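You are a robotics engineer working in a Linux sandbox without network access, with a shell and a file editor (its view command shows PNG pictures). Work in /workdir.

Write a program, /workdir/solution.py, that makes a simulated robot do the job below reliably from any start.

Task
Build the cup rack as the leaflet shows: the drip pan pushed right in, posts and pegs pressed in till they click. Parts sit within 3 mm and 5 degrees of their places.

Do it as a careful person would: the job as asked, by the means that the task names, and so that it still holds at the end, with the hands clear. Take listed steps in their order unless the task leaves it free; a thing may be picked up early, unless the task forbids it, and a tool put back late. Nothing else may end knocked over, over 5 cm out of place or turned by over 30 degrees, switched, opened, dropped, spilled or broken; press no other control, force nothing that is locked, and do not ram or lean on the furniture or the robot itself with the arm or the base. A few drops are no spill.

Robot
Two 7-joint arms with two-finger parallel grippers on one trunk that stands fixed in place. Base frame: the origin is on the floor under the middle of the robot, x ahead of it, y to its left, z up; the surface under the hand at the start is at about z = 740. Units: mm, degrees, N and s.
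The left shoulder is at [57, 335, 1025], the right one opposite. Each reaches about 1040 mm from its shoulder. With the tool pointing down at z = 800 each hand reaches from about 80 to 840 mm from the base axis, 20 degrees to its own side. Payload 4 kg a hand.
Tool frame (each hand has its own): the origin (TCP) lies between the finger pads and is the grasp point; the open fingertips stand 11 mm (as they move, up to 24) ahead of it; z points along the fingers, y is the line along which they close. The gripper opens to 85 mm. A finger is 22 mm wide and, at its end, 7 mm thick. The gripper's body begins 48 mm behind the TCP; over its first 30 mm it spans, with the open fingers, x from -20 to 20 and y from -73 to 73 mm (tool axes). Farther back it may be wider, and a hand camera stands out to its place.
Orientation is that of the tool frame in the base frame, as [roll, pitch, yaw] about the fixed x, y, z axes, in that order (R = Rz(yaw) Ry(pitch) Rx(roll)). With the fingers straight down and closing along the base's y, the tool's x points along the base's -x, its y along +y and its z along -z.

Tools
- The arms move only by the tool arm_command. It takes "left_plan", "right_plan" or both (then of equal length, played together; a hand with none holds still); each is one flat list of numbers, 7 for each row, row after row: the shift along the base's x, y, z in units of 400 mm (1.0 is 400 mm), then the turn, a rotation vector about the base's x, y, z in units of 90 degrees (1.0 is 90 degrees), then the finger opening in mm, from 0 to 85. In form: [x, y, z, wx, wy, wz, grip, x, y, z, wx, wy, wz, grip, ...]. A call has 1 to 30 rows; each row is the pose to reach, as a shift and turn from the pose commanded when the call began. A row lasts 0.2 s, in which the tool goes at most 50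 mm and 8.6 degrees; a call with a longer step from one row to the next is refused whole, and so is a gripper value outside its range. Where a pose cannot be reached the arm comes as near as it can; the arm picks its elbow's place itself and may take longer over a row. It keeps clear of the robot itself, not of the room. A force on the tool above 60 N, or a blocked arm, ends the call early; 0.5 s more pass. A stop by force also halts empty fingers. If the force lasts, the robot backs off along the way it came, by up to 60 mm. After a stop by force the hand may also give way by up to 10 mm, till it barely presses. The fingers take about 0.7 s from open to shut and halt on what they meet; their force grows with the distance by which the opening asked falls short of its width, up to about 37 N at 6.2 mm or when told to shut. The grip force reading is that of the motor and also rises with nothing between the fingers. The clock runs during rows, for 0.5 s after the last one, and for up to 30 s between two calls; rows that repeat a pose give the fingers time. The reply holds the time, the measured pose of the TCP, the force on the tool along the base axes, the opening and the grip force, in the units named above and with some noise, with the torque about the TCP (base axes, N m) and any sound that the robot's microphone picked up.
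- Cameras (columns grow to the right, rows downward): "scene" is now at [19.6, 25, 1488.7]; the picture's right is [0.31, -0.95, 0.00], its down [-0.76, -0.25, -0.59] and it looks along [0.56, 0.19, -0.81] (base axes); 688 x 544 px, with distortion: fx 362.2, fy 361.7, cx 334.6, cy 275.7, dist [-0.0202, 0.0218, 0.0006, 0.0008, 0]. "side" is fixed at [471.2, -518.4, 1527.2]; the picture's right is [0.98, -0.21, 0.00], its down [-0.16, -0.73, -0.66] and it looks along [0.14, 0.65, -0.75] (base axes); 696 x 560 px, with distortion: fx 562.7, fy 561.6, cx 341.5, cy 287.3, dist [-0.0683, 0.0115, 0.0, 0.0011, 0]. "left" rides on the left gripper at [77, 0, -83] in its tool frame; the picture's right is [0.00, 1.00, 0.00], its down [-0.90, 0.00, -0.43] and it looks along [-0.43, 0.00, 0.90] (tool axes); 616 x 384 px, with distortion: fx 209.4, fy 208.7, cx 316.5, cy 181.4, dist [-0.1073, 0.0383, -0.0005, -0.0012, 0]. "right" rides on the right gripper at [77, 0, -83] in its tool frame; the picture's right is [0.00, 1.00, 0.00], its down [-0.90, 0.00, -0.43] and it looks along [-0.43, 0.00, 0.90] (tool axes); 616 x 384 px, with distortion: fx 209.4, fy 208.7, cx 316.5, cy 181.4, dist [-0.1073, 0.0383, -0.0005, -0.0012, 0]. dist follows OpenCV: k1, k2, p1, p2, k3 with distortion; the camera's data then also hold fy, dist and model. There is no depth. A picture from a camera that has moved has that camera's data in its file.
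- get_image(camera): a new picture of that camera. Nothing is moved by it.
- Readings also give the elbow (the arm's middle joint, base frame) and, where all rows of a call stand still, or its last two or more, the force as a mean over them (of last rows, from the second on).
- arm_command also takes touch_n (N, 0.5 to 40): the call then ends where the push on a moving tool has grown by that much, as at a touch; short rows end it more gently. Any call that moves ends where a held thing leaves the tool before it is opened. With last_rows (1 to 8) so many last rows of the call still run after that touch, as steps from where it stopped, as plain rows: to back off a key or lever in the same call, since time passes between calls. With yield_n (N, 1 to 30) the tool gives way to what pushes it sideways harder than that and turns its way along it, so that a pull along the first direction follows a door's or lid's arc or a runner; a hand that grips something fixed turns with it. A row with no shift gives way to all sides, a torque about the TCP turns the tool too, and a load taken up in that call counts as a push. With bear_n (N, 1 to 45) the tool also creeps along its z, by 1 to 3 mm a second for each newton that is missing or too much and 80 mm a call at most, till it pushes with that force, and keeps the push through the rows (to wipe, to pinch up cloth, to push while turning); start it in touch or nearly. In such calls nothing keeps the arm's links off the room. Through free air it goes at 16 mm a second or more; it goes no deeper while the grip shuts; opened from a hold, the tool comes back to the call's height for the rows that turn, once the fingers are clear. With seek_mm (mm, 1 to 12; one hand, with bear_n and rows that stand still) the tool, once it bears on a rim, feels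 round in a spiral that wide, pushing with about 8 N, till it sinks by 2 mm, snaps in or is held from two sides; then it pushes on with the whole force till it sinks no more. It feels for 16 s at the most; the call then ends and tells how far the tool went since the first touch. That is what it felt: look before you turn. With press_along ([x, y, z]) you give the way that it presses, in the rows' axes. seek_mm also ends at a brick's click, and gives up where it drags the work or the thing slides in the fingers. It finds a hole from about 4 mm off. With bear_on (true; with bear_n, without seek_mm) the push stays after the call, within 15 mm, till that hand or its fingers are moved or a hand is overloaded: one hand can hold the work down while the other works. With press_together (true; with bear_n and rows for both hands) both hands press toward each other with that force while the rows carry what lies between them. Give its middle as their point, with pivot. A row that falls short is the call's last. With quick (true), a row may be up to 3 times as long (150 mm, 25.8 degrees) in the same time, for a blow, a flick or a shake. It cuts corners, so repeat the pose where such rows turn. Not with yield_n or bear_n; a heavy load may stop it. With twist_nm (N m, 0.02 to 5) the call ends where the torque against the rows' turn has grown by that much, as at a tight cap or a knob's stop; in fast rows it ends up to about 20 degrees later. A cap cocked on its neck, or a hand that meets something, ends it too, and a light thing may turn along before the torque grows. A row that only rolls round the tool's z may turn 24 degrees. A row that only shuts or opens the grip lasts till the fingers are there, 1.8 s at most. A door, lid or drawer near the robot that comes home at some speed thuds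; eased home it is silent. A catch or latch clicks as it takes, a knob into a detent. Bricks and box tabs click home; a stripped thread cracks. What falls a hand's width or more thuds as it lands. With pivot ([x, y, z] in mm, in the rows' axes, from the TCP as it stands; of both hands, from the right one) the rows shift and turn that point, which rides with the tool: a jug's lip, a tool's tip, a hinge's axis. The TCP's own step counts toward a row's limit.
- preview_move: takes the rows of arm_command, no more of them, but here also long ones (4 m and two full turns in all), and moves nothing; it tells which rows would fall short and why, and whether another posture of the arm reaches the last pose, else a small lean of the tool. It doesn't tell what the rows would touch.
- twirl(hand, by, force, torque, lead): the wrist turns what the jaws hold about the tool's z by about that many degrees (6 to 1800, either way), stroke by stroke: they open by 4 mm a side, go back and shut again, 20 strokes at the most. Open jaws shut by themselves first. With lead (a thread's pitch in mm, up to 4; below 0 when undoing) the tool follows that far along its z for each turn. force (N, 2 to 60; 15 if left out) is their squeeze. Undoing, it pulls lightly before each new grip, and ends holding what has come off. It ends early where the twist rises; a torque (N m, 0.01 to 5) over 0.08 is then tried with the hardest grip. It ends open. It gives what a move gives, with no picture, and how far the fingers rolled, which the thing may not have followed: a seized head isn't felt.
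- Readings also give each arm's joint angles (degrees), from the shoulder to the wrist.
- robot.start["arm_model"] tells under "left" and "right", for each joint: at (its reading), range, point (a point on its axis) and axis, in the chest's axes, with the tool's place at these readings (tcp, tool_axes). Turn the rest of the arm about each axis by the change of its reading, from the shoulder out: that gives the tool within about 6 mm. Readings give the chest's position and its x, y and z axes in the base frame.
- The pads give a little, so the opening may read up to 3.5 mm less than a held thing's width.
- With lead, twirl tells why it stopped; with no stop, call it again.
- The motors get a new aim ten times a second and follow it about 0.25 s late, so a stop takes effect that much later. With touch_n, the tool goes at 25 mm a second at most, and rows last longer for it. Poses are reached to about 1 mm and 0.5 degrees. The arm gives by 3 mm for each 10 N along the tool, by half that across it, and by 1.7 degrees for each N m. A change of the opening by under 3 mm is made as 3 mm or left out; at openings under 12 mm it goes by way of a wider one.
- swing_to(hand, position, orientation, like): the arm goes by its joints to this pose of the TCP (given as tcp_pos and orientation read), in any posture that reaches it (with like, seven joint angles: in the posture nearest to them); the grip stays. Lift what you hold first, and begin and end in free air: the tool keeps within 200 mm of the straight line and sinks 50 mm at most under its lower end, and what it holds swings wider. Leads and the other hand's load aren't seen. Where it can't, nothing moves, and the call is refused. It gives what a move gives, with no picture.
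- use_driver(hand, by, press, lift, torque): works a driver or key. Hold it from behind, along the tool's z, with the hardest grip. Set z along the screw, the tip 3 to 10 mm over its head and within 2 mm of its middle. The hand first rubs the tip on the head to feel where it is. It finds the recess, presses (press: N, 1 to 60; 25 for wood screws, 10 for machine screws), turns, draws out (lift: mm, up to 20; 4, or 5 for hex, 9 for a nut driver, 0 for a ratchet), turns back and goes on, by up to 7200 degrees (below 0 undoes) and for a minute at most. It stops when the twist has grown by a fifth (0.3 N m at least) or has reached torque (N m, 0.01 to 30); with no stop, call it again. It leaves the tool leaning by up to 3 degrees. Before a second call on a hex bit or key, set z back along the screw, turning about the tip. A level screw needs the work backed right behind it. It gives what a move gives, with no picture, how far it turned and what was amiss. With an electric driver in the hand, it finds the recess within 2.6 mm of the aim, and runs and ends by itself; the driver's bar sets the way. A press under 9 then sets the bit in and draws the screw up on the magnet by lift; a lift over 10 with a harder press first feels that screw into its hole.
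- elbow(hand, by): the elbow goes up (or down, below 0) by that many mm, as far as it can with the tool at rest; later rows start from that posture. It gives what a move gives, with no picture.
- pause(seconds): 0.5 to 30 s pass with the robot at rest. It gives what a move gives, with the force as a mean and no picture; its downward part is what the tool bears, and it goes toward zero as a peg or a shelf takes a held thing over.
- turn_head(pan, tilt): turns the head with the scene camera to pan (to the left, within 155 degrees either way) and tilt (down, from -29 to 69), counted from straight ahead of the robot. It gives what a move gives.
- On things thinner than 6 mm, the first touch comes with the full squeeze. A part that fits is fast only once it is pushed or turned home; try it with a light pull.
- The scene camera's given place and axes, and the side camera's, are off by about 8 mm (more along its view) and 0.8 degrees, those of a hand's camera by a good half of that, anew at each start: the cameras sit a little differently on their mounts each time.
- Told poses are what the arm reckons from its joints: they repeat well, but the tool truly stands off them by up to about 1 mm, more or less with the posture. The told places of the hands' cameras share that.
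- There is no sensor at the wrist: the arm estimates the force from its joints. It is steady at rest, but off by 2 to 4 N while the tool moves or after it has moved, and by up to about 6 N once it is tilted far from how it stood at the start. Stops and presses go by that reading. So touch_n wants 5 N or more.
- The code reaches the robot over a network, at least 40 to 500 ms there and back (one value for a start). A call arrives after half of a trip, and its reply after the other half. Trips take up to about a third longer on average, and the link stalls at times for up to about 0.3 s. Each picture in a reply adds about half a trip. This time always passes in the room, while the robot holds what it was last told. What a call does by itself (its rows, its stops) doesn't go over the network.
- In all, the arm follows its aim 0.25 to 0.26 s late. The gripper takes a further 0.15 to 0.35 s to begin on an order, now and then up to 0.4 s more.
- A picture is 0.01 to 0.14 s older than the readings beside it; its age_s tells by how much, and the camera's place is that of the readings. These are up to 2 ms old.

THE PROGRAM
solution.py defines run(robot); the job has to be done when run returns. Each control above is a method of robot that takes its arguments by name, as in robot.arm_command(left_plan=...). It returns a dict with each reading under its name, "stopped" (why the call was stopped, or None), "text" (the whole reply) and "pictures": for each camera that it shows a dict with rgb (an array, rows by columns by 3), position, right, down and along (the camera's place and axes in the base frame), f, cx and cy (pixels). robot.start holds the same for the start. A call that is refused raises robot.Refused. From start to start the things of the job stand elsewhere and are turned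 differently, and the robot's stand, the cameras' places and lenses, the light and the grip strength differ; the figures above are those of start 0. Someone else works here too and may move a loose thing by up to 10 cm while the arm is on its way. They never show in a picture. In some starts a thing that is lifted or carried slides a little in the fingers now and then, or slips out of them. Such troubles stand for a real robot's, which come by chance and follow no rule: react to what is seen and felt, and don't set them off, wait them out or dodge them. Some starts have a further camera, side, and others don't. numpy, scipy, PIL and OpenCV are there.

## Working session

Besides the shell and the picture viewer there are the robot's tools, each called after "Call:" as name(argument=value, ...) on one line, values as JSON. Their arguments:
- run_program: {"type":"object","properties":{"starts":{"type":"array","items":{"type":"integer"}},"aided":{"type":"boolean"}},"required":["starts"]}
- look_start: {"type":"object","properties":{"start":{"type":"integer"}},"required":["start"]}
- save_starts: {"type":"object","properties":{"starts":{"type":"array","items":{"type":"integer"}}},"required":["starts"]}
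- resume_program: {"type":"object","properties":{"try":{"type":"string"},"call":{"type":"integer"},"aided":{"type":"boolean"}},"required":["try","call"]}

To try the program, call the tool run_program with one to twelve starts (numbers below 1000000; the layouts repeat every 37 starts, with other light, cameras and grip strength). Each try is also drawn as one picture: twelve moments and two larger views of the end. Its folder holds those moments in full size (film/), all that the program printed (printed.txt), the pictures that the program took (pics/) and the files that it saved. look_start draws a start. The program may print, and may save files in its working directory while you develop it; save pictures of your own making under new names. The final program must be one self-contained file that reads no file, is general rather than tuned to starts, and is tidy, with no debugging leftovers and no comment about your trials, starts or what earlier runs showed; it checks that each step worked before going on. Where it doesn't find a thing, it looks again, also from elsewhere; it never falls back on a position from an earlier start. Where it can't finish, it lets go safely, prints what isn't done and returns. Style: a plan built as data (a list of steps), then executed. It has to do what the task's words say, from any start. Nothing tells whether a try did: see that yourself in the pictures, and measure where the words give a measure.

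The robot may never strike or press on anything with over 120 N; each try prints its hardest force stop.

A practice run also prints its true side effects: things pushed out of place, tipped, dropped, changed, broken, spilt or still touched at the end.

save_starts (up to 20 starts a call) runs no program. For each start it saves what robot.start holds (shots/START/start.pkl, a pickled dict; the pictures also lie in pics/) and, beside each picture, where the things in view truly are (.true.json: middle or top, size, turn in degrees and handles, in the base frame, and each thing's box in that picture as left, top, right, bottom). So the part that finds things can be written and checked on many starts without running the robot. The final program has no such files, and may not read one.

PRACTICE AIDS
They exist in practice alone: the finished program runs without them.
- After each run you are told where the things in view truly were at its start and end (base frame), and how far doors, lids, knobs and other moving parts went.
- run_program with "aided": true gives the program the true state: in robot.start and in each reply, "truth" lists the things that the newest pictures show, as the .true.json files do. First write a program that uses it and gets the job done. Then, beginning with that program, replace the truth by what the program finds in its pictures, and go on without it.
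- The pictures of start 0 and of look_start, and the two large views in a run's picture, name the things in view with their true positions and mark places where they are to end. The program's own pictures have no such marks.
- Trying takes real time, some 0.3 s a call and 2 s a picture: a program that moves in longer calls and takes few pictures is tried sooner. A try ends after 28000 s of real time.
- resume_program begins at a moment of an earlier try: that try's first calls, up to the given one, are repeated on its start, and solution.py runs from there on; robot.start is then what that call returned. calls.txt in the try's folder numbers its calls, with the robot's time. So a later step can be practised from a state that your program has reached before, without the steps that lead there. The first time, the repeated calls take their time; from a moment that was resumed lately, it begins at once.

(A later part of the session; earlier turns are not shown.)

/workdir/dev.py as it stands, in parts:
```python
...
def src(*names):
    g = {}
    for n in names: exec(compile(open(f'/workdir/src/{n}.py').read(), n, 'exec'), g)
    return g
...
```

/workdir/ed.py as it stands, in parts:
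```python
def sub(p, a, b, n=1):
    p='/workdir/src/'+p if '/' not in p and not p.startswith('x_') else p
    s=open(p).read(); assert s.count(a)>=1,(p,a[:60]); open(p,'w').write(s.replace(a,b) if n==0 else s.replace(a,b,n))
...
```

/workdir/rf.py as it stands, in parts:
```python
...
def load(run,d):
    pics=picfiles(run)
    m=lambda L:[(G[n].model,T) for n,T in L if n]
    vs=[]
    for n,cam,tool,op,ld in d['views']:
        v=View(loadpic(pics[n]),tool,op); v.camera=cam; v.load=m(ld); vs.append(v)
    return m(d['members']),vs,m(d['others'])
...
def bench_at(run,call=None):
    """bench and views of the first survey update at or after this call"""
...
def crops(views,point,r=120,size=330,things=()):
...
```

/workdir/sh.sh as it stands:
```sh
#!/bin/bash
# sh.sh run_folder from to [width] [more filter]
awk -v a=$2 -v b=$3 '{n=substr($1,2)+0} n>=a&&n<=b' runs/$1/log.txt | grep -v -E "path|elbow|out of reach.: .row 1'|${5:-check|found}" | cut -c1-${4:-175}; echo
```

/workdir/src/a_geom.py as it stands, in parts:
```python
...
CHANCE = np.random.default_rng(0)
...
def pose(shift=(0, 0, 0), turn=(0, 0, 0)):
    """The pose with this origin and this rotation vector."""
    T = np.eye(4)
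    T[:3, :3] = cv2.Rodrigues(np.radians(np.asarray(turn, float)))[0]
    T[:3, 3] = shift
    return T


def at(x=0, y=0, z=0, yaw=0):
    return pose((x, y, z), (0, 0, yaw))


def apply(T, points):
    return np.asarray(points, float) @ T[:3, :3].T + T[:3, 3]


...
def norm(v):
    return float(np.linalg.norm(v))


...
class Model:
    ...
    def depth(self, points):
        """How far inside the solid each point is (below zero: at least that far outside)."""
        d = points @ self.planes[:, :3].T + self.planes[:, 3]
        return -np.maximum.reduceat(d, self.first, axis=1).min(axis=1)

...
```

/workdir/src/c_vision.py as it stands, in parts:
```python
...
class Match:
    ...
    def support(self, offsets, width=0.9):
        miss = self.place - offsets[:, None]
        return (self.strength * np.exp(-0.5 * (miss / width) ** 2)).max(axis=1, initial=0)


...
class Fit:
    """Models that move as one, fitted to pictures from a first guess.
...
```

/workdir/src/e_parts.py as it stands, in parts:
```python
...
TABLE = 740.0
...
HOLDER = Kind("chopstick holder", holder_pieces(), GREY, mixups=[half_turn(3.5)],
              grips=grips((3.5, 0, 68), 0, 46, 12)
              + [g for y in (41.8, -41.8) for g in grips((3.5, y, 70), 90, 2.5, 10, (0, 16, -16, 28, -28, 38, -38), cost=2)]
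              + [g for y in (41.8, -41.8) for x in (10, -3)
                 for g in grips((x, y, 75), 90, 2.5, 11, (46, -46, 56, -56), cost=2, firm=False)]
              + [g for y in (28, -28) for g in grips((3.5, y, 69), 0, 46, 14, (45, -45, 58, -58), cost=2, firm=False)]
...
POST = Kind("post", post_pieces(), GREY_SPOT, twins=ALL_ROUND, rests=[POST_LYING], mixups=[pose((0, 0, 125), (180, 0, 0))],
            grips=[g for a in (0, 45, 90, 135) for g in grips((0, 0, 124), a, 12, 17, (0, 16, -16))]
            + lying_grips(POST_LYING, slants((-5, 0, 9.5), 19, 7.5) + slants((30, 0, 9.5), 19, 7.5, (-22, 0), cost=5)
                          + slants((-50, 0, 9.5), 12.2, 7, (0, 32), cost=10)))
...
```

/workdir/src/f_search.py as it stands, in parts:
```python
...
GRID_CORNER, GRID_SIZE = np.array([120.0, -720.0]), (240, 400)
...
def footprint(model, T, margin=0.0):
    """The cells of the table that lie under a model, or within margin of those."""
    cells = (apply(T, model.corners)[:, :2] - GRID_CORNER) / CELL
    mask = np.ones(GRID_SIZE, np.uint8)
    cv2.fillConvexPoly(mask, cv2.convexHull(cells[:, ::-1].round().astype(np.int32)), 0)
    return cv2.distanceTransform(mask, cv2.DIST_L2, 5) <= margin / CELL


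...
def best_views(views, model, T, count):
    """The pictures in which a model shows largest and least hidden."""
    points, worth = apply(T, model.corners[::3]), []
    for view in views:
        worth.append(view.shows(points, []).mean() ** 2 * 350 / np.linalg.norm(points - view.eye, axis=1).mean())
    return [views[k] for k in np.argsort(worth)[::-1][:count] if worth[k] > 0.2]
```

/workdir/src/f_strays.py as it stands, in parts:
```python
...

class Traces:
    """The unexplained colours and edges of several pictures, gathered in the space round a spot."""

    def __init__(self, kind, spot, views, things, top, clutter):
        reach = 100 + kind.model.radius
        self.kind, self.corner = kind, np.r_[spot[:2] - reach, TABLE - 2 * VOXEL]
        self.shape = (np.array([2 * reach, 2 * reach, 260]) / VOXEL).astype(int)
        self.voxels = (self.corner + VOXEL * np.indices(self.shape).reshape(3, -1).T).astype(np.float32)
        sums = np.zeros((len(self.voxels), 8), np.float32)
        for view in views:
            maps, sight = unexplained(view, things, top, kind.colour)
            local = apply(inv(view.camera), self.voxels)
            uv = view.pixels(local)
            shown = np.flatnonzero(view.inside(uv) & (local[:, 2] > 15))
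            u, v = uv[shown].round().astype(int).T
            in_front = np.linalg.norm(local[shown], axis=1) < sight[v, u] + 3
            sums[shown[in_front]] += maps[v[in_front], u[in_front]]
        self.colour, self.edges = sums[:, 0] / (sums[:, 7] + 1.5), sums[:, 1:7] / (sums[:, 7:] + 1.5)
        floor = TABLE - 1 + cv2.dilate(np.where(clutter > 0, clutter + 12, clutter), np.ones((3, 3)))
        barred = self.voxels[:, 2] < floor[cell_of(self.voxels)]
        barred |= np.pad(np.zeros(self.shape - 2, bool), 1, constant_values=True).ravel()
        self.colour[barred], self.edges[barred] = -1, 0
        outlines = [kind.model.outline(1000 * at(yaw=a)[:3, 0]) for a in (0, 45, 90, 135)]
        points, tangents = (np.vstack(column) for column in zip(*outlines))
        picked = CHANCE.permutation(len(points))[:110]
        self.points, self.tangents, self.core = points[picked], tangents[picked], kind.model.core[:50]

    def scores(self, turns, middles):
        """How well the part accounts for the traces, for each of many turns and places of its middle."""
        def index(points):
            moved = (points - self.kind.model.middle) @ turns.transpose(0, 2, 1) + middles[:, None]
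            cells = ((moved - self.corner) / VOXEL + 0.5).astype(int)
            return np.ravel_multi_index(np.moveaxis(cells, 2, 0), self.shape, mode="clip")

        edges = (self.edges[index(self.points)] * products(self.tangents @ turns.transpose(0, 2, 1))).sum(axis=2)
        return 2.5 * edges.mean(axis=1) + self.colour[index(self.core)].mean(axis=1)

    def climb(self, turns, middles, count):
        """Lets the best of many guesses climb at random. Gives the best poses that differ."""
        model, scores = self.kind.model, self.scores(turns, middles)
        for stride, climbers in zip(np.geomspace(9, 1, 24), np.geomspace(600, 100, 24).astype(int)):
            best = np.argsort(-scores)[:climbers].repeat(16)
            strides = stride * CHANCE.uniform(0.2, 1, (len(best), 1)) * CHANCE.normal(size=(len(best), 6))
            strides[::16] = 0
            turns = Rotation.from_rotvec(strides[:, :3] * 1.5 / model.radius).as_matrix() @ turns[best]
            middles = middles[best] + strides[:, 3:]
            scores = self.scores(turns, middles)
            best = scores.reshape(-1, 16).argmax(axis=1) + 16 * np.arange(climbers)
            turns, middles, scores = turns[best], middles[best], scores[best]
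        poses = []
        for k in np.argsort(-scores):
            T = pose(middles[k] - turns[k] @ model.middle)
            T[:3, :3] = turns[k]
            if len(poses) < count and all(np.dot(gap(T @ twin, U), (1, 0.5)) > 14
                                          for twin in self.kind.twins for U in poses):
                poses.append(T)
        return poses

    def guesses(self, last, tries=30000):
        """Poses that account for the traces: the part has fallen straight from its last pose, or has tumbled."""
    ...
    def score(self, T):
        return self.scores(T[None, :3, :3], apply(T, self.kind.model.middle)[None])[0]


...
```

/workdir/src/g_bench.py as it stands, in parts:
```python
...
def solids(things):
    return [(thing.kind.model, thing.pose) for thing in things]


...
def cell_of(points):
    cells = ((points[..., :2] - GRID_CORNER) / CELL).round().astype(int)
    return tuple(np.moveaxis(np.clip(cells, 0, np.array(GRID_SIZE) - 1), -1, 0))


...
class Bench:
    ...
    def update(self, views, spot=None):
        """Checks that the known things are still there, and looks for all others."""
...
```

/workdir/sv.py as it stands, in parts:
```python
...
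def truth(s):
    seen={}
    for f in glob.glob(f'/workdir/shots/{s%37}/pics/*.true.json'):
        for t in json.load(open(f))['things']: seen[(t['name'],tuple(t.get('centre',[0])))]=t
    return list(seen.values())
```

```bash
cd /workdir && cat ed.py; ./sh.sh 019_start1 125 140 230; ./sh.sh 017_start6 44 56 230; cat rf.py | head -50
```

```text
def sub(p, a, b, n=1):
    p='/workdir/src/'+p if '/' not in p and not p.startswith('x_') else p
    s=open(p).read(); assert s.count(a)>=1,(p,a[:60]); open(p,'w').write(s.replace(a,b) if n==0 else s.replace(a,b,n))
def cut(p, a, z, b):
    p='/workdir/src/'+p if '/' not in p and not p.startswith('x_') else p
    s=open(p).read(); i=s.index(a); j=s.index(z,i) if z else len(s); open(p,'w').write(s[:i]+b+s[j:])
#125 233s lower [0.7 0.4 0.8] [-1.3 -0.2 -0.2]
#126 233s hold saucer comb 0.73 0 0.73 [0.0 0.0 -0.1] [0.0 0.0 -0.0] 4.00
#126 233s       true-est [-0.8 -0.9 -0.3] tilt 0/0.2 yaw 0.4
#126 233s locate base 0.75 [0.2 0.1 0.0 0.0 0.0 -0.0]
#128 237s lower [-0.3 -0.1 -1.1] [-1.8 -0.3 2.5]
#128 237s enter 1.09 [0.0 0.0 0.0] [-1.8 -0.3 2.5] False
#128 237s press [-1.8 -0.3 2.5] False
#131 240s locate base 0.83 [0.1 -0.0 0.0 0.0 0.0 0.0]
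#131 240s   measure saucer comb 0.86 0 [0.2 -0.3 0.7 0.0 0.3 0.0]
#131 240s seated saucer comb 0.86 [-0.2 0.3 0.7] 0.26
#131 240s    DONE saucer comb true-est [-0.9 -0.5 0.0] tilt 0/0.3 yaw 0.3 | host true-est [-0.6 -0.4 0.0] tilt 0/0.0 yaw 0.4
#131 240s leg chopstick holder 16.38 right [3.5 7.7 80.3] 32.00 0
#133 247s travel left [440.0 620.0 1040.0] (1.41 0.00) [-28.2 23.8 14.3 77.6 -5.8 79.3 132.4]
#135 252s travel right [850.5 -272.9 871.2] (1.61 0.34) [-10.1 62.2 -16.9 46.4 -9.6 49.7 49.6]
#136 252s locate chopstick holder 0.80 [0.7 -1.0 0.0 0.0 -0.0 -0.1]
#137 255s   ! None {'right hand out of reach, approached as far as the arm can': 'row 4 (row 4: joint 4 at its end (1 is at the shoulder); short by 3.0 mm and 5.0 degrees)'}
#137 255s travel right [911.9 -223.4 871.2] (70.55 157.10) [-7.3 80.1 -20.9 4.4 -9.0 83.7 68.4]
#138 256s   ! None {'right hand out of reach, approached as far as the arm can': 'row 1 (row 1: joint 4 at its end (1 is at the shoulder); short by 3.0 mm and 6.0 degrees)'}
#138 256s travel right [911.9 -223.4 871.2] (69.90 156.36) [-6.8 81.4 -20.9 1.2 -9.1 85.6 69.0]
#140 257s   ! None {'right hand out of reach, approached as far as the arm can': 'row 1 (row 1: joint 4 at its end (1 is at the shoulder); short by 3.0 mm and 5.0 degrees)'}
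#140 257s travel right [911.9 -223.4 871.2] (70.67 155.96) [-6.8 81.4 -21.0 1.2 -9.1 85.8 69.4]
#140 257s SETBACK the right hand does not get to its place

#45 89s hold drip pan 0.57 1 0.73 [-0.3 0.2 3.7] [-0.2 -0.0 0.2] 3.20
#45 89s       true-est [-0.4 1.1 1.4] tilt 2/0.3 yaw -0.5
#46 95s travel right [405.2 278.3 789.9] (1.18 0.24) [50.3 58.9 -13.5 62.7 3.3 45.6 31.9]
#47 95s hold drip pan 0.65 0 0.65 [0.3 0.2 0.1] [-0.0 0.0 0.1] 3.20
#47 95s       true-est [-0.7 -0.5 0.4] tilt 2/0.1 yaw 0.3
#48 98s lower [-0.3 -0.3 -0.5] [1.0 -1.2 0.4]
#51 101s locate drip pan 0.80 [0.7 0.0 -0.0 -0.0 -0.0 0.2]
#51 101s leg drip pan 16.11 right [0.0 -67.0 31.8] 0.00 0
#52 103s travel right [320.9 213.0 831.8] (1.01 0.14) [60.8 51.0 -7.0 67.5 6.0 61.8 22.1]
#53 103s locate drip pan 0.82 [0.5 0.1 0.0 -0.0 0.0 0.1]
#54 110s   ! None {'right hand out of reach, approached as far as the arm can': 'row 24 (row 24: joint 4 at its end (1 is at the shoulder); short by 7.0 mm and 7.0 degrees)'}
#54 110s travel right [320.8 366.7 831.8] (18.86 20.14) [69.1 79.7 22.9 2.2 -22.6 97.8 -137.7]
#55 112s   ! None {'right hand out of reach, approached as far as the arm can': 'row 1 (row 1: joint 4 at its end (1 is at the shoulder); short by 5.0 mm and 3.0 degrees)'}
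#55 112s travel right [320.8 366.7 831.8] (15.46 14.75) [69.4 79.7 26.9 2.1 -26.6 97.7 -143.4]

"""rf.py RUN call[,call..] [size] : overlay of the best fit of each member kind made after those calls (red before, yellow after)"""
from dev import *
G=src('a_geom','b_hand','c_vision','d_arm','e_parts','f_search','g_bench'); globals().update(G)
def fits(run):
    f=open(f'runs/{run}/fits.pkl','rb'); out=[]
    while True:
        try: out.append(pickle.load(f))
        except EOFError: return out
def picfiles(run): return [p for p in sorted(glob.glob(f'runs/{run}/pics/*.png'),key=lambda p:int(p.split('/')[-1].split('_')[0])) if '/000_' not in p]
def load(run,d):
    pics=picfiles(run)
    m=lambda L:[(G[n].model,T) for n,T in L if n]
    vs=[]
    for n,cam,tool,op,ld in d['views']:
        v=View(loadpic(pics[n]),tool,op); v.camera=cam; v.load=m(ld); vs.append(v)
    return m(d['members']),vs,m(d['others'])
def draw(v,members,motion,others,label,size=620):
    uv=[np.vstack([v.project(apply(M@T,v.edge_points(m,M@T,[(a,M@U) for a,U in members if U is not T]+others)[0])) for m,T in members]) for M in (np.eye(4),motion)]
    if not len(uv[1]): return overlay(v.rgb,[],size,label=label,box=[(0,0),(616,384)])
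    return overlay(v.rgb,uv,size,25,label,cols=((0,0,255),(0,255,255)))
class _A: pass
def bench_at(run,call=None):
    """bench and views of the first survey update at or after this call"""
    ns=sorted(int(f.split('bench')[-1][:-4]) for f in glob.glob(f'runs/{run}/bench*.pkl')); n=ns[-1] if call is None else min(k for k in ns if k>=call)
    ths,top,clutter,vs=pickle.load(open(f'runs/{run}/bench{n}.pkl','rb')); KINDS={k.name:k for k in G.values() if isinstance(k,Kind)}
    b=Bench(); b.top,b.clutter=top,clutter; b.things=[Thing(KINDS[k],T) for k,T,h in ths]
    for t,(k,T,h) in zip(b.things,ths): t.host=b.things[h] if h is not None else None
    pics=picfiles(run); arms={}; views=[]
    for num,name,cam,tool,op,wood in vs:
        v=View(loadpic(pics[num]),tool,op); v.camera=cam; v.arm=arms.setdefault(name,_A()); v.arm.wood=wood; v.arm.name=name; v.number=num; views.append(v)
    return b,views
def crops(views,point,r=120,size=330,things=()):
    ims=[]
    for v in views:
        loc=apply(inv(v.camera),point); uv=v.pixels(loc)
        if loc[2]<20 or not v.inside(uv,10): continue
        px=r*v.focal[0]/loc[2]; k=size/(2*px); M=np.array([[k,0,size/2-k*uv[0]],[0,k,size/2-k*uv[1]]])
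        im=cv2.warpAffine(v.rgb[:,:,::-1],M,(size,size),flags=cv2.INTER_CUBIC)
        for m,T in things:
            for q in v.project(apply(T,v.edge_points(m,T)[0]))@M[:,:2].T+M[:,2]: cv2.circle(im,tuple(map(int,q)),1,(0,255,255),-1)
        cv2.putText(im,str(v.number),(3,14),0,.5,(0,255,255),1); ims.append((norm(loc),im))
    return [im for _,im in sorted(ims,key=lambda e:e[0])]
if __name__=='__main__':
    ims=[]; args=sys.argv[1:]; size=int(args.pop()) if len(args)%2 else 420
    for run,calls in zip(args[::2],args[1::2]):
        best={}
        for d in fits(run):
            key=(d['call'],d['members'][0][0])
            if d['call'] in map(int,calls.split(',')) and (key not in best or d['score']>best[key]['score']): best[key]=d
        for d in best.values():
```

```bash
cd /workdir && ./sh.sh 019_start10 196 330 150 "check|measure|travel|lower|locate|hold|true-est|vantage" | head -50; cat > t27.py <<'EOF'
from rf import *
run,call=sys.argv[1],int(sys.argv[2]); p=np.array(list(map(float,sys.argv[3:6]))); r=float(sys.argv[6]) if len(sys.argv)>6 else 120
b,views=bench_at(run,call)
ims=crops(views,p,r,330,[(t.kind.model,t.pose) for t in b.things if t.kind.name in sys.argv[7:]])[:6]
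while len(ims)<6: ims.append(np.zeros_like(ims[0]))
cv2.imwrite('v/a.png',np.vstack([np.hstack(ims[:3]),np.hstack(ims[3:])]))
EOF
ls runs/019_start10/bench*
```

```text
#197 447s grip 12.50 [-0.2 0.5 0.6] 41.70
#202 457s DROP post [471.7 130.3 826.6] [602.0 -209.5 744.0]
#202 457s SETBACK the post has slipped out of the fingers
#225 490s look round [471.3 130.4] ['post']
#242 539s stray post None None None None
#242 539s leg post 97.63 left [19.0 0.0 88.9] 32.00 9
#248 572s grip 18.80 [-0.6 -0.9 -0.1] 41.80
#257 590s   ! stopped in row 5 (left hand): touch 
#258 591s   ! stopped in row 3 (left hand): touch 
#258 591s enter 12.03 [0.0 0.0 0.0] [-2.9 4.1 1.5] False
#263 598s enter -0.32 [0.0 0.0 0.0] [-3.9 4.0 2.1] False
#266 602s seated post 0.84 [0.2 0.2 0.9] 0.10
#266 602s leg post 0.00 left [0.0 0.0 131.5] 0.10 0
#272 616s grip 11.90 [-0.1 0.8 0.4] 41.20
#274 620s   ! None {'heard': 'snap'}
#274 620s press [-4.5 2.8 28.5] True
#277 624s seated post 0.72 [-0.1 -0.1 0.0] 0.26
#277 624s SETBACK no post is to be seen
#300 662s look round [506.4 168.5] ['post']
#315 706s stray post 0.20 0.26 [518.4 191.7 813.1] [0.1 0.3 -1.0]
#315 706s SETBACK no post is to be seen

runs/019_start10/bench160.pkl
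runs/019_start10/bench171.pkl
runs/019_start10/bench21.pkl
runs/019_start10/bench225.pkl
runs/019_start10/bench242.pkl
runs/019_start10/bench300.pkl
runs/019_start10/bench315.pkl
runs/019_start10/bench339.pkl
runs/019_start10/bench356.pkl
runs/019_start10/bench377.pkl
runs/019_start10/bench391.pkl
runs/019_start10/bench414.pkl
runs/019_start10/bench428.pkl
runs/019_start10/bench450.pkl
runs/019_start10/bench466.pkl
```

```bash
cd /workdir && python3 t27.py 019_start10 315 404 155 770 110
```

```text
(no output)
```

View /workdir/v/a.png

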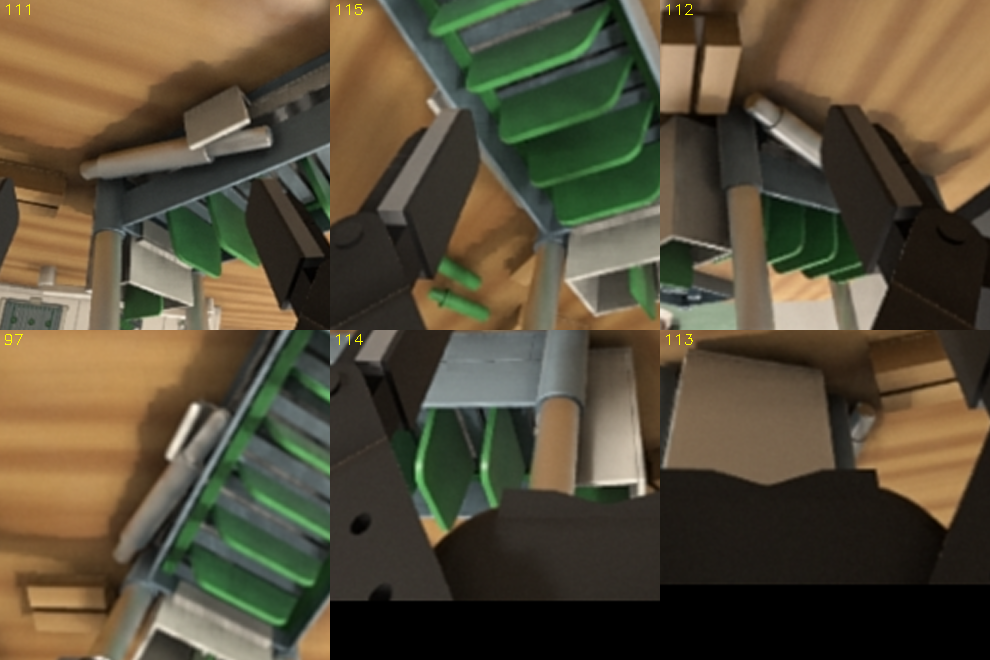

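```bash
cd /workdir && cat t22.py; cat src/c_vision.py
```

```text
"""t22.py RUN call KIND x y z : fit_stray and plan from there"""
import rf, time
from rf import *
G=src('a_geom','b_hand','c_vision','d_arm','e_parts','f_search','f_strays','g_bench','h_routes'); G['note']=lambda *a: print('  ',*[np.round(v,2) if isinstance(v,(float,np.ndarray,np.floating)) else v for v in a]) if a[0] in ('stray','found') else None
rf.__dict__.update(G); rf.G=G; globals().update(G)
if __name__=='__main__':
    print({k.name:len(k.grips) for k in KIT})
    a=sys.argv[1:]
    for run,call,kind,x,y,z in zip(*[a[k::6] for k in range(6)]):
        kind=G[kind]; spot=np.array([float(x),float(y)]); b,views=rf.bench_at(run,int(call)); t0=time.time()
        base=b.all(BASE)[0]; print(run,kind.name,[k.name for k in b.lacking()])
        f=fit_stray(kind,at(*spot,float(z),yaw_of(base.pose)),spot,views,[t for t in b.things if norm(t.pose[:2,3]-spot)<420],b.top,b.clutter.astype(np.float32)); print('   t',round(time.time()-t0,1))

# ----------------------------------------------------------------------------
# Pictures, and fitting models to their edges
# ----------------------------------------------------------------------------


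class View:
    """A picture with the pose of its camera, and of the hand that carries the camera."""

    def __init__(self, picture, tool=None, opening=None):
        self.rgb = np.ascontiguousarray(picture["rgb"][:, :, :3])
        self.size = np.array(self.rgb.shape[1::-1])
        self.focal = np.array([picture["f"], picture.get("fy", picture["f"])], float)
        self.centre = np.array([picture["cx"], picture["cy"]], float)
        self.lens = np.array([[self.focal[0], 0, self.centre[0]], [0, self.focal[1], self.centre[1]], [0, 0, 1]])
        self.dist = np.array(picture.get("dist", np.zeros(5)), float)
        self.told = np.eye(4)
        axes = np.array([picture["right"], picture["down"], picture["along"]], float).T
        self.told[:3, :3] = Rotation.from_matrix(axes).as_matrix()
        self.told[:3, 3] = picture["position"]
        self.camera = self.told
        self.tool, self.opening = tool, opening
        self.tone = cv2.GaussianBlur(self.rgb.astype(np.float32), (0, 0), 0.5)
        self.colours = None

    @property
    def eye(self):
        return self.camera[:3, 3]

    def pixels(self, local):
        """Pixel places of points given in the camera's frame."""
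        z = np.maximum(local[..., 2], 1.0)
        x, y = local[..., 0] / z, local[..., 1] / z
        k1, k2, p1, p2, k3 = self.dist
        r2 = np.minimum(x * x + y * y, 6.0)
        radial = 1 + r2 * (k1 + r2 * (k2 + r2 * k3))
        u = x * radial + 2 * p1 * x * y + p2 * (r2 + 2 * x * x)
        v = y * radial + 2 * p2 * x * y + p1 * (r2 + 2 * y * y)
        return np.stack([u, v], axis=-1) * self.focal + self.centre

    def project(self, points):
        return self.pixels(apply(inv(self.camera), points))

    def inside(self, uv, border=3):
        return ((uv > border) & (uv < self.size - 1 - border)).all(axis=-1)

    def shows(self, points, blockers):
        """Which of the points lie in the picture, hidden neither by the fingers nor by a (model, pose, margin)."""
        local = apply(inv(self.camera), points)
        shown = (local[:, 2] > 15) & self.inside(self.pixels(local))
        for model, T, margin in [(fingers_model(self.opening), self.tool, 1.0), *blockers]:
            shown[shown] = ~model.hides(apply(inv(T), self.eye), apply(inv(T), points[shown]), margin)
        return shown

    def edge_points(self, model, T, others=()):
        """The model's edge points (own frame) that show in this picture when it is at T."""
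        points, tangents = model.outline(apply(inv(T), self.eye))
        shown = self.shows(apply(T, points), [(model, T, -0.25)] + [(m, U, 0.3) for m, U in others])
        return points[shown], tangents[shown]

    def edges_near(self, uv, along, reach):
        """Places (pixels across the edge) and strengths of the best edges near each point."""
        across = along[:, ::-1] * [-1, 1]
        steps = np.arange(-reach - 1, reach + 1.01, 0.5)
        profile = 0
        for slide in (-1.0, 0.0, 1.0):
            grid = (uv + slide * along)[:, None] + steps[None, :, None] * across[:, None]
            profile = profile + cv2.remap(self.tone, grid.astype(np.float32), None,
                                          cv2.INTER_CUBIC, borderMode=cv2.BORDER_REPLICATE)
        slope = (profile[:, 2:] - profile[:, :-2]) / 3
        grey = slope.mean(axis=2)
        g = np.sqrt(grey ** 2 + 3 * ((slope - grey[..., None]) ** 2).sum(axis=2))
        left, mid, right = g[:, :-2], g[:, 1:-1], g[:, 2:]
        level = profile[:, 2:-2].mean(axis=2) / 3 + 25
        peak = np.where((mid > left) & (mid >= right), mid / level, 0)
        place = steps[2:-2] + 0.25 * (left - right) / np.minimum(left - 2 * mid + right, -1e-9)
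        best = np.argsort(-peak, axis=1)[:, :4]
        peak, place = np.take_along_axis(peak, best, 1), np.take_along_axis(place, best, 1)
        strength = peak ** 2 / (peak ** 2 + EDGE_CONTRAST ** 2)
        return np.where(peak > 0, place, 0), strength, across


EDGE_CONTRAST = 0.045


class Match:
    """A model's visible edge points in one picture, with the picture's edges near them."""

    def __init__(self, view, model, T, reach, others=()):
        self.view = view
        points, tangents = view.edge_points(model, T, others)
        uv = view.project(apply(T, points))
        step = view.project(apply(T, points + 0.5 * tangents)) - uv
        length = np.linalg.norm(step, axis=1)
        keep = length > 0.04
        self.points, self.uv = points[keep], uv[keep]
        self.weight = np.minimum(1.0, length[keep] * model.spacing * 0.7)
        self.place, self.strength = np.zeros((2, 0, 4))
        self.across = np.zeros((0, 2))
        if keep.any():
            self.place, self.strength, self.across = view.edges_near(self.uv, unit(step[keep]), reach)

    def offsets(self, in_camera):
        """How far each point has moved across its edge with the model at this pose."""
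        return ((self.view.pixels(apply(in_camera, self.points)) - self.uv) * self.across).sum(axis=1)

    def pull(self, offsets, width):
        """Where each point is drawn to, relative to its present place, and how strongly."""
        miss = self.place - offsets[:, None]
        like = self.strength * np.exp(-0.5 * (miss / width) ** 2)
        total = like.sum(axis=1)
        return (like * miss).sum(axis=1) / (total + 1e-9), self.weight * total / (total + 0.15)

    def support(self, offsets, width=0.9):
        miss = self.place - offsets[:, None]
        return (self.strength * np.exp(-0.5 * (miss / width) ** 2)).max(axis=1, initial=0)


def adjust(scene, spread, reaches, others=()):
    """Finds the parameters at which models lie on the pictures' edges.

    scene(x) lists (view, camera pose, model, model pose); spread is what is known of x
    beforehand (zero mean). Gives x, its covariance and the share of edges that were found.
    """
    spread = np.asarray(spread, float)
    x = np.zeros(len(spread))

    def in_cameras(x):
        return [inv(camera) @ T for _, camera, _, T in scene(x)]

    for reach in reaches:
        matches, shown = [], scene(x)
        for view, camera, model, T in shown:
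            view.camera = camera
            fellows = [(m, U) for v, _, m, U in shown if v is view and U is not T]
            matches.append(Match(view, model, T, reach, fellows + list(others)))
        before = np.concatenate([m.offsets(U) for m, U in zip(matches, in_cameras(x))])
        rates = np.array([np.concatenate([m.offsets(U) for m, U in zip(matches, in_cameras(x + 0.05 * e))])
                          - before for e in np.eye(len(x))]).T / 0.05
        cuts = np.cumsum([len(m.points) for m in matches])[:-1]
        change = np.zeros(len(x))
        for width in np.maximum(0.55, reach * np.array([0.6, 0.6, 0.45, 0.45, 0.35, 0.35, 0.3])):
            pulls = [m.pull(o, width) for m, o in zip(matches, np.split(rates @ change, cuts))]
            miss, weight = (np.concatenate(column) for column in zip(*pulls))
            information = (rates.T * weight) @ rates + np.diag(spread ** -2)
            change += np.linalg.solve(information, rates.T @ (weight * miss) - (x + change) / spread ** 2)
        x += change
    support = np.concatenate([m.support(o) for m, o in zip(matches, np.split(rates @ change, cuts))])
    weight = np.concatenate([m.weight for m in matches])
    return x, np.linalg.inv(information), float(support @ weight / (weight.sum() + 8))


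class Fit:
    """Models that move as one, fitted to pictures from a first guess.

    members and others (which may hide them) are lists of (model, pose). spread says how far
    the guess may be off along and about the axes of frame. `motion` leads from it to the fit.
    """

    def __init__(self, members, views, frame, spread, reaches=(5, 3, 2, 2), others=()):
        back = inv(frame)

        def scene(x):
            motion = frame @ pose(x[:3], x[3:]) @ back
            return [(view, view.camera, model, motion @ T) for view in views for model, T in members]

        self.change, covariance, self.score = adjust(scene, spread, reaches, others)
        self.motion = frame @ pose(self.change[:3], self.change[3:]) @ back
        self.pose, self.error = self.motion @ members[0][1], np.sqrt(np.diag(covariance))
```

```bash
cd /workdir && sed -n 1,22p t20.py | cut -c1-260; python3 - <<'EOF'
import pickle
f=open('runs/019_start10/truth.pkl','rb')
try:
  while True:
    n,t=pickle.load(f)
    t=t['things'] if isinstance(t,dict) else t
    if 225<n<243:
        for x in t:
            if x['name']=='rack post' and x['centre'][2]<780: print(n,x); raise EOFError
except EOFError: pass
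EOF
```

```text
"""t20.py RUN call KIND x y : hunt test"""
import rf, time
from rf import *
G=src('a_geom','b_hand','c_vision','d_arm','e_parts','f_search','f_strays','g_bench'); rf.__dict__.update(G); rf.G=G; globals().update(G)
def truth_at(run,call):
    f=open(f'runs/{run}/truth.pkl','rb'); last=None
    try:
        while True:
            n,t=pickle.load(f)
            if n<=call: last=t
    except EOFError: return last
def test(run,call,kind,spot,show=True):
    b,views=rf.bench_at(run,call); b.things=[t for t in b.things if not (t.kind is kind and not t.host and norm(t.pose[:2,3]-spot)<120)]
    t0=time.time(); P=np.r_[spot,TABLE+40]
    vs=best_views(views,HOLDER.model,pose(P),10); near=[t for t in b.things if norm(t.pose[:2,3]-spot)<400]
    tr=Traces(kind,P,vs,near,b.top,b.clutter.astype(np.float32)); t1=time.time(); gs=tr.guesses(10); t2=time.time(); out=[]
    for T in gs:
        seen=best_views(views,kind.model,T,5)
        if not seen: continue
        f=Fit([(kind.model,T)],seen,T@pose(kind.model.middle),[4,4,4,5,5,5],(5,4,3,2,2),solids(near))
        out.append((f.score*colour_match(kind,f.pose,seen,solids(near)),tr.score(f.pose),tr.score(T),f.pose))
    out.sort(key=lambda e:-e[0]-e[1]/3)
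231 {'name': 'rack post', 'centre': [413.0, 400.0, 750.0], 'size': [19.0, 19.0, 144.0], 'yaw': 125.0, 'tilt': 90, 'foot_top_z': [739.0, 760.0]}
```

```bash
cd /workdir && cat > t28.py <<'EOF'
"""t28.py RUN call KIND spotx spoty z  truth-near x y : hunt diagnostics"""
import rf, time
from rf import *
G=src('a_geom','b_hand','c_vision','d_arm','e_parts','f_search','f_strays','g_bench'); rf.__dict__.update(G); rf.G=G; globals().update(G)
def truths(run,lo,hi):
    f=open(f'runs/{run}/truth.pkl','rb'); out=[]
    try:
        while True:
            n,t=pickle.load(f)
            if lo<=n<=hi: out+=t['things'] if isinstance(t,dict) else t
    except EOFError: return out
a=sys.argv[1:]; run,call,kind=a[0],int(a[1]),G[a[2]]; spot=np.array(list(map(float,a[3:5]))); near_xy=np.array(list(map(float,a[6:8])))
tr_=min((t for t in truths(run,call-16,call) if 'centre' in t and kind.name.split()[-1] in t['name']),key=lambda t:norm(np.array(t['centre'][:2])-near_xy)); print(tr_)
b,views=rf.bench_at(run,call); things=[t for t in b.things if norm(t.pose[:2,3]-spot)<420]
vs=best_views(views,HOLDER.model,at(*spot,TABLE+20),10); print([v.number for v in vs])
tr=Traces(kind,spot,vs,things,b.top,b.clutter.astype(np.float32))
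c=np.array(tr_['centre'])
for g in tr.guesses(at(*spot,float(a[5]))): print(np.round(apply(g,kind.model.middle)-c),np.round(g[:3,2],2),round(tr.score(g),2))
turns=Rotation.random(3000,CHANCE).as_matrix(); gs=tr.climb(turns,c+np.zeros((3000,3)),3)
for g in gs:
  for T in [g]+[g@m for m in kind.mixups]:
    seen=best_views(views,kind.model,T,5); f=Fit([(kind.model,T)],seen,T@pose(kind.model.middle),[4,4,4,5,5,5],(5,4,3,2,2),solids(things))
    skin=apply(f.pose,kind.model.skin); depths=np.max([TABLE-skin[:,2]]+[m.depth(apply(inv(U),skin)) for m,U in solids(things)],axis=0)
    print('near truth',np.round(apply(f.pose,kind.model.middle)-c),np.round(f.pose[:3,2],2),round(tr.score(g),2),round(tr.score(f.pose),2),round(f.score,2),depths.max().round(1),(depths>2.5).mean().round(2))
EOF
python3 t28.py 019_start10 242 POST 471 130 826 404 155
```

```text
{'name': 'rack post', 'centre': [403.0, 156.0, 762.0], 'size': [19.0, 19.0, 144.0], 'yaw': -117.0, 'tilt': 79, 'foot_top_z': [734.0, 789.0]}
[88, 87, 74, 70, 82, 85, 86, 71, 83, 84]
[ 85. -30. 171.] [-0.87  0.26  0.41] 0.38
[ 71.  -9. 178.] [-0.89 -0.19  0.4 ] 0.35
[ 91. -17. 168.] [-0.9  -0.14  0.42] 0.32
[ 24. -19.  20.] [-0.57  0.49  0.66] 0.29
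[ 77.  -6. 171.] [-0.72 -0.42  0.55] 0.29
[ 162. -162.  195.] [-0.98  0.05  0.18] 0.59
[ 180. -167.  192.] [-0.95  0.32 -0.02] 0.56
[ 167. -162.  192.] [-0.98  0.19  0.03] 0.56
[ 172. -162.  192.] [-0.9   0.44 -0.04] 0.55
[ 148. -163.  192.] [-1.    0.07  0.03] 0.55
[ 163. -155.  195.] [ 0.95 -0.32 -0.01] 0.55
[ 163. -162.  192.] [ 0.98 -0.22  0.  ] 0.55
[ 167. -168.  194.] [-0.98 -0.21  0.07] 0.54
[ 163. -153.  197.] [ 0.9  -0.42 -0.07] 0.54
near truth [-1. -3. -6.] [-0.82  0.57  0.09] 0.38 0.32 0.59 1.8 0.0
near truth [ 16. -14.  -8.] [ 0.81 -0.56 -0.14] 0.38 0.18 0.45 1.3 0.0
near truth [ 15. -14. -21.] [-0.85  0.51 -0.08] 0.36 -0.16 0.44 10.8 0.32
near truth [ 31. -24. -16.] [ 0.86 -0.52  0.  ] 0.36 0.15 0.42 6.1 0.18
near truth [-1. -3. -6.] [-0.82  0.56  0.09] 0.35 0.24 0.59 1.7 0.0
near truth [ 19. -15. -14.] [ 0.79 -0.61  0.06] 0.35 0.21 0.46 4.2 0.05
```

```bash
cd /workdir && python3 - <<'EOF'
from ed import *
sub('f_strays.py','''class Traces:''','''def ranking(scores, places):
    """The order of many guesses: the best first, but no one place takes up all the front ranks."""
    cells = (places / 40).round() @ [1, 1e2, 1e4]
    order = np.lexsort((-scores, cells))
    rivals = np.arange(len(order)) - np.searchsorted(cells[order], cells[order])
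    return order[np.argsort(0.02 * rivals - scores[order])]


class Traces:''')
sub('f_strays.py','''        outlines = [kind''','''        self.support = np.zeros(GRID_SIZE)      # about how high the part could lie on other things
        for thing in things:
            if thing.kind is not POST:
                around, corners = footprint(thing.kind.model, thing.pose, 25), apply(thing.pose, thing.kind.model.corners)
                self.support[around] = np.maximum(self.support[around], corners[:, 2].max() - TABLE)
        outlines = [kind''')
sub('f_strays.py','''        return 2.5 * edges.mean(axis=1) + self.colour[index(self.core)].mean(axis=1)''',
'''        aloft = middles[:, 2] - TABLE - self.support[cell_of(middles)] - self.kind.model.radius
        return 2.5 * edges.mean(axis=1) + self.colour[index(self.core)].mean(axis=1) - np.maximum(0, aloft) / 50''')
sub('f_strays.py','best = np.argsort(-scores)[:climbers].repeat(16)','best = ranking(scores, middles)[:climbers].repeat(16)')
sub('f_strays.py','for k in np.argsort(-scores):','for k in ranking(scores, middles):')
EOF
python3 t28.py 019_start10 242 POST 471 130 826 404 155 | head -17; grep -h -B1 stray runs/01[789]*/log.txt | grep -c stray; for d in runs/01[789]*; do grep -h -B30 stray $d/log.txt | grep -E "look round|stray" | awk -v d=$d '/look round/{s=$0; sub(/.*round /,"",s)} /stray/{print substr(d,6),$1,s,$4,$5,$6,$7,$8,$9,$10}' ; done | awk '!seen[$1 $5]++' | cut -c1-130
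```

```text
{'name': 'rack post', 'centre': [403.0, 156.0, 762.0], 'size': [19.0, 19.0, 144.0], 'yaw': -117.0, 'tilt': 79, 'foot_top_z': [734.0, 789.0]}
[88, 87, 74, 70, 82, 85, 86, 71, 83, 84]
[ 19. -17.  43.] [-0.29  0.26  0.92] 0.25
[  9. -10.  32.] [-0.49  0.4   0.78] 0.24
[ 60. -51.   9.] [ 0.71 -0.59  0.39] 0.23
[ 46. -39.  13.] [ 0.7  -0.52  0.48] 0.23
[122.   4. 151.] [-0.77  0.38  0.51] 0.23
[ 2. -7. -9.] [-0.82  0.57  0.03] 0.37
[ 15. -16. -13.] [-0.83  0.56  0.01] 0.36
[ 27. -25.  -9.] [ 0.83 -0.55  0.1 ] 0.32
[145.  -1. 142.] [ 0.87 -0.26 -0.42] 0.28
[128. -10. 148.] [ 0.83  0.22 -0.51] 0.28
[  9. -11.  20.] [-0.68  0.47  0.56] 0.27
[ 2. -2.  5.] [-0.75  0.6   0.27] 0.34
[ 18. -17. -12.] [-0.89  0.45  0.04] 0.3
[ 22. -19.  40.] [-0.44  0.35  0.83] 0.25
near truth [-1. -3. -6.] [-0.82  0.57  0.09] 0.37 0.28 0.6 2.0 0.0
44
018_start18 #289 [559.3 72.1] ['divider'] divider 0.79 1.69 [507.5 101.6 760.2] [-1.0
018_start4 #228 [633.8 26.2] ['post'] post 0.39 0.21 [636.5 25.1 812.4] [0.0
019_start10 #242 [471.3 130.4] ['post'] post None None None None  
019_start18 #183 [379.5 -55.9] ['divider'] divider 0.84 1.35 [401.1 -11.9 759.8] [1.0
019_start18 #272 [600.0 -66.6] ['post'] post 0.12 0.20 [617.1 -59.3 806.3] [0.4
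019_start3 #75 [512.5 -2.1] ['carrying bar'] carrying bar 0.60 0.96 [515.9 9.5 779.6]
019_start4 #284 [575.0 40.8] ['divider'] divider 0.75 0.58 [573.3 40.4 790.0] [-0.0
019_start7 #155 [400.4 260.1] ['base', 'drip pan'] base 0.59 1.29 [399.7 260.4 768.2] [0.0
```

```bash
cd /workdir && python3 t22.py 019_start10 242 POST 471 130 826  018_start18 289 DIVIDER 559 72 830 018_start4 228 POST 634 26 800 019_start18 272 POST 600 -67 800 019_start3 75 BAR 512 -2 760 019_start4 284 DIVIDER 575 41 830 2>&1 | cut -c1-150 | tail -19 | grep -v "^   t"; ./sh.sh 018_start4 195 260 130 "check|measure|travel|lower|locate|hold|true-est|vantage" | head -14;  ./sh.sh 019_start18 240 300 130 "check|measure|travel|lower|locate|hold|true-est|vantage" | head
```

```text
{'upper tier': 44, 'base': 8, 'saucer comb': 60, 'drip pan': 70, 'chopstick holder': 78, 'carrying bar': 30, 'post block': 0, 'divider': 50, 'peg': 44
019_start10 post ['post']
   stray post 0.6 0.28 [404.22 155.45 762.09] [ 0.96 -0.22  0.19]
018_start18 divider []
   stray divider 0.0 -0.11 [508.68 104.18 759.65] [-0.99 -0.13 -0.01]
018_start4 post ['post']
   stray post 0.35 0.4 [793.88 181.32 785.47] [ 0.08  0.   -1.  ]
019_start18 post []
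   stray post 0.09 0.17 [741.91 -27.71 806.81] [ 0.22 -0.07  0.97]
019_start3 carrying bar []
   stray carrying bar 0.57 0.33 [608.38 119.25 760.06] [0.49 0.01 0.87]
019_start4 divider []
   stray divider 0.37 0.19 [558.9  -70.39 755.93] [-0.65 -0.76 -0.  ]
#219 385s look round [633.8 26.2] ['post']
#228 421s stray post 0.39 0.21 [636.5 25.1 812.4] [0.0 0.0 1.0]
#228 421s SETBACK no post is to be seen
#252 470s look round [659.5 -4.5] ['post']

#255 574s look round [600.0 -66.6] ['post']
#272 629s stray post 0.12 0.20 [617.1 -59.3 806.3] [0.4 0.2 0.9]
#272 629s found post 0.67 [603.6 -68.2 749.5] 153.81 [1.0 0.0 0.0]
#272 629s leg post 0.00 right [0.0 0.0 131.5] 0.34 0
#277 658s grip 12.40 [0.1 -0.5 1.1] 25.00
#285 673s enter 1.52 [0.0 0.0 0.0] [0.0 -0.2 3.4] False
#286 675s   ! None {'heard': 'snap'}
#286 675s press [-4.4 -5.4 29.1] True
#289 679s seated post 0.78 [-0.0 0.0 -0.0] 0.05
#289 679s leg post 0.78 right [-1.9 -1.9 133.6] 14.99 3
```

```bash
cd /workdir && ./sh.sh 019_start3 20 150 150 "check|measure|lower|true-est|vantage|travel" | head -60
```

```text
#21 18s found upper tier 0.83 [540.6 459.2 740.0] 72.84 [0.0 0.0 1.0]
#21 18s found base 0.80 [620.4 79.3 740.0] -90.13 [0.0 0.0 1.0]
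#21 18s found saucer comb 0.88 [802.2 429.6 740.0] 61.19 [0.0 0.0 1.0]
#21 18s found drip pan 0.78 [724.0 -211.4 740.0] -90.07 [0.0 0.0 1.0]
#21 18s found chopstick holder 0.76 [714.3 -361.3 740.0] -67.98 [0.0 0.0 1.0]
#21 18s found upper tier 0.82 [537.2 462.2 740.0] 72.78 [0.0 0.0 1.0]
#21 18s found base 0.76 [616.8 81.4 740.0] -90.30 [0.0 0.0 1.0]
#21 18s found saucer comb 0.84 [806.2 427.5 740.0] 61.01 [0.0 0.0 1.0]
#21 18s found drip pan 0.73 [723.0 -214.3 740.0] -90.29 [0.0 0.0 1.0]
#21 18s found chopstick holder 0.69 [710.8 -361.0 740.0] -67.98 [0.0 0.0 1.0]
#21 18s found carrying bar 0.71 [748.8 44.7 740.0] 168.82 [0.0 0.0 1.0]
#21 18s found carrying bar 0.70 [408.7 121.7 740.0] 49.70 [0.0 0.0 1.0]
#21 18s found post block 0.65 [581.7 -249.6 740.0] -85.11 [0.0 0.0 1.0]
#21 18s found divider 0.68 [479.9 -42.0 744.0] 128.76 [0.0 0.0 1.0]
#21 18s found peg 0.68 [442.9 -302.7 749.9] 26.90 [1.0 -0.0 -0.1]
#21 18s found peg 0.65 [519.6 -191.0 749.9] -95.20 [1.0 -0.0 -0.1]
#21 18s found peg 0.67 [557.8 -251.5 749.5] 23.98 [0.0 0.0 1.0]
#21 18s site 32.89 [420.0 80.0] -130.00
#21 18s clear carrying bar 0.00
#26 51s locate carrying bar 0.73 [0.3 -1.3 0.0 -0.0 0.0 0.3]
#29 56s grip 11.80 [-0.4 -0.6 -0.6] 39.60
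#31 57s hold carrying bar 0.47 0 0.47 [0.1 0.3 0.0] [0.0 0.0 0.1] 11.80
#34 62s DROP carrying bar [512.5 -2.1 840.5] [409.0 120.3 740.0]
#34 62s SETBACK the carrying bar has slipped out of the fingers
#60 93s look round [512.5 -2.1] ['carrying bar']
#75 130s stray carrying bar 0.60 0.96 [515.9 9.5 779.6] [-0.9 -0.5 -0.0]
#75 130s found carrying bar None [505.0 -3.5 780.2] -43.78 [-0.9 -0.5 -0.0]
#75 130s found divider 0.65 [480.7 -42.3 744.0] 129.21 [0.0 0.0 1.0]
#75 130s stray peg 0.00 -0.82 [599.6 -120.1 752.4] [-0.4 -0.5 0.8]
#75 130s found peg 0.62 [443.6 -304.6 749.9] 26.92 [1.0 0.0 -0.1]
#75 130s stray peg 0.00 -0.84 [535.2 -127.0 759.8] [-0.5 -0.2 0.8]
#75 130s found peg 0.61 [521.4 -191.6 749.9] -96.33 [1.0 0.0 -0.1]
#75 130s stray peg 0.00 -1.00 [518.9 -223.8 785.9] [0.2 0.6 0.8]
#75 130s found peg 0.55 [557.9 -252.6 749.5] -84.04 [0.0 0.0 1.0]
#75 130s site 32.15 [320.0 180.0] 90.00
#77 162s locate base 0.74 [1.0 0.8 0.1 0.0 -0.0 0.1]
#80 167s grip 3.00 [-0.7 1.4 1.0] 35.90
#82 168s hold base 0.71 0 0.71 [-0.7 1.0 -0.2] [-0.0 -0.1 0.4] 3.00
#85 175s hold base 0.75 0 0.75 [-0.1 0.1 0.2] [0.2 -0.0 0.0] 3.00
#86 177s   ! stopped in row 7 (left hand): touch 
#89 180s locate base 0.78 [0.7 1.0 0.1 0.0 0.0 0.3]
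#89 180s leg drip pan 57.69 right [-85.3 -1.1 30.4] 16.00 None
#92 191s locate drip pan 0.75 [-0.2 -0.3 -0.0 0.0 0.0 0.3]
#95 196s grip 3.00 [-0.7 -2.4 0.0] 34.90
#97 196s hold drip pan 0.72 0 0.72 [0.3 0.2 1.1] [0.4 0.1 -0.0] 3.00
#99 200s hold drip pan 0.67 0 0.67 [-0.0 0.1 0.2] [0.1 -0.0 0.1] 3.30
#103 205s locate drip pan 0.80 [1.6 1.6 -0.0 0.0 0.0 0.4]
#103 205s leg drip pan 6.85 left [-0.0 -70.7 34.0] 16.00 0
#106 214s locate drip pan 0.77 [0.2 1.3 0.0 0.0 0.0 -0.1]
#109 219s grip 40.00 [-0.6 -1.5 1.3] 39.60
#111 220s hold drip pan 0.76 0 0.76 [0.2 0.2 0.1] [-0.1 -0.0 -0.0] 40.00
#113 225s hold drip pan 0.73 0 0.73 [0.1 0.2 -0.0] [-0.1 -0.0 -0.0] 40.00
#113 225s locate base 0.72 [1.3 0.1 0.0 -0.0 0.0 -0.1]
#115 229s   ! stopped in row 6 (left hand): touch 
#117 230s hold drip pan 0.19 3 0.33 [2.8 -0.1 9.6] [0.0 -0.0 0.0] 40.00
#117 230s hold drip pan 0.19 8 0.64 [-5.4 0.3 -11.0] [-0.7 -10.4 0.1] 40.00
#119 238s enter 0.39 [0.0 0.0 0.0] [5.1 -1.5 0.1] False
#119 238s press [5.1 -1.5 0.1] False
#122 242s locate base 0.18 [1.7 1.3 -0.0 -0.0 -0.0 -1.2]
#122 242s SETBACK the base is not where it was
```

```bash
cd /workdir && ./sh.sh 019_start3 110 122 200 "xxx" ; python3 rf.py 019_start3 113,117,122 420
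```

```text
#111 220s hold drip pan 0.76 0 0.76 [0.2 0.2 0.1] [-0.1 -0.0 -0.0] 40.00
#111 220s       true-est [-1.6 -0.2 -0.2] tilt 0/0.1 yaw -0.2
#111 220s vantage 71.87 526.72
#112 225s travel left [376.6 182.2 860.4] (0.95 0.33) [21.9 30.7 3.0 106.2 -8.0 58.9 -14.4]
#113 225s hold drip pan 0.73 0 0.73 [0.1 0.2 -0.0] [-0.1 -0.0 -0.0] 40.00
#113 225s       true-est [0.0 -0.2 -0.1] tilt 0/0.5 yaw -0.4
#113 225s locate base 0.72 [1.3 0.1 0.0 -0.0 0.0 -0.1]
#114 227s travel left [537.8 182.1 807.1] (0.44 0.19) [16.8 51.1 4.0 74.8 -7.2 70.0 -10.6]
#115 229s   ! stopped in row 6 (left hand): touch 
#115 229s lower [-0.0 -0.1 -10.9] [0.4 0.9 -0.4]
#116 230s lower [-0.9 1.0 -4.8] [0.4 1.3 8.0]
#117 230s hold drip pan 0.19 3 0.33 [2.8 -0.1 9.6] [0.0 -0.0 0.0] 40.00
#117 230s hold drip pan 0.19 8 0.64 [-5.4 0.3 -11.0] [-0.7 -10.4 0.1] 40.00
#117 230s       true-est [0.7 -0.2 -1.0] tilt 10/11.0 yaw -0.4
#117 230s       true-est [0.7 -0.2 -1.0] tilt 10/11.0 yaw -0.4
#119 238s lower [-0.4 0.0 3.5] [5.1 -1.5 0.1]
#119 238s enter 0.39 [0.0 0.0 0.0] [5.1 -1.5 0.1] False
#119 238s press [5.1 -1.5 0.1] False
#122 242s locate base 0.18 [1.7 1.3 -0.0 -0.0 -0.0 -1.2]
#122 242s SETBACK the base is not where it was
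```

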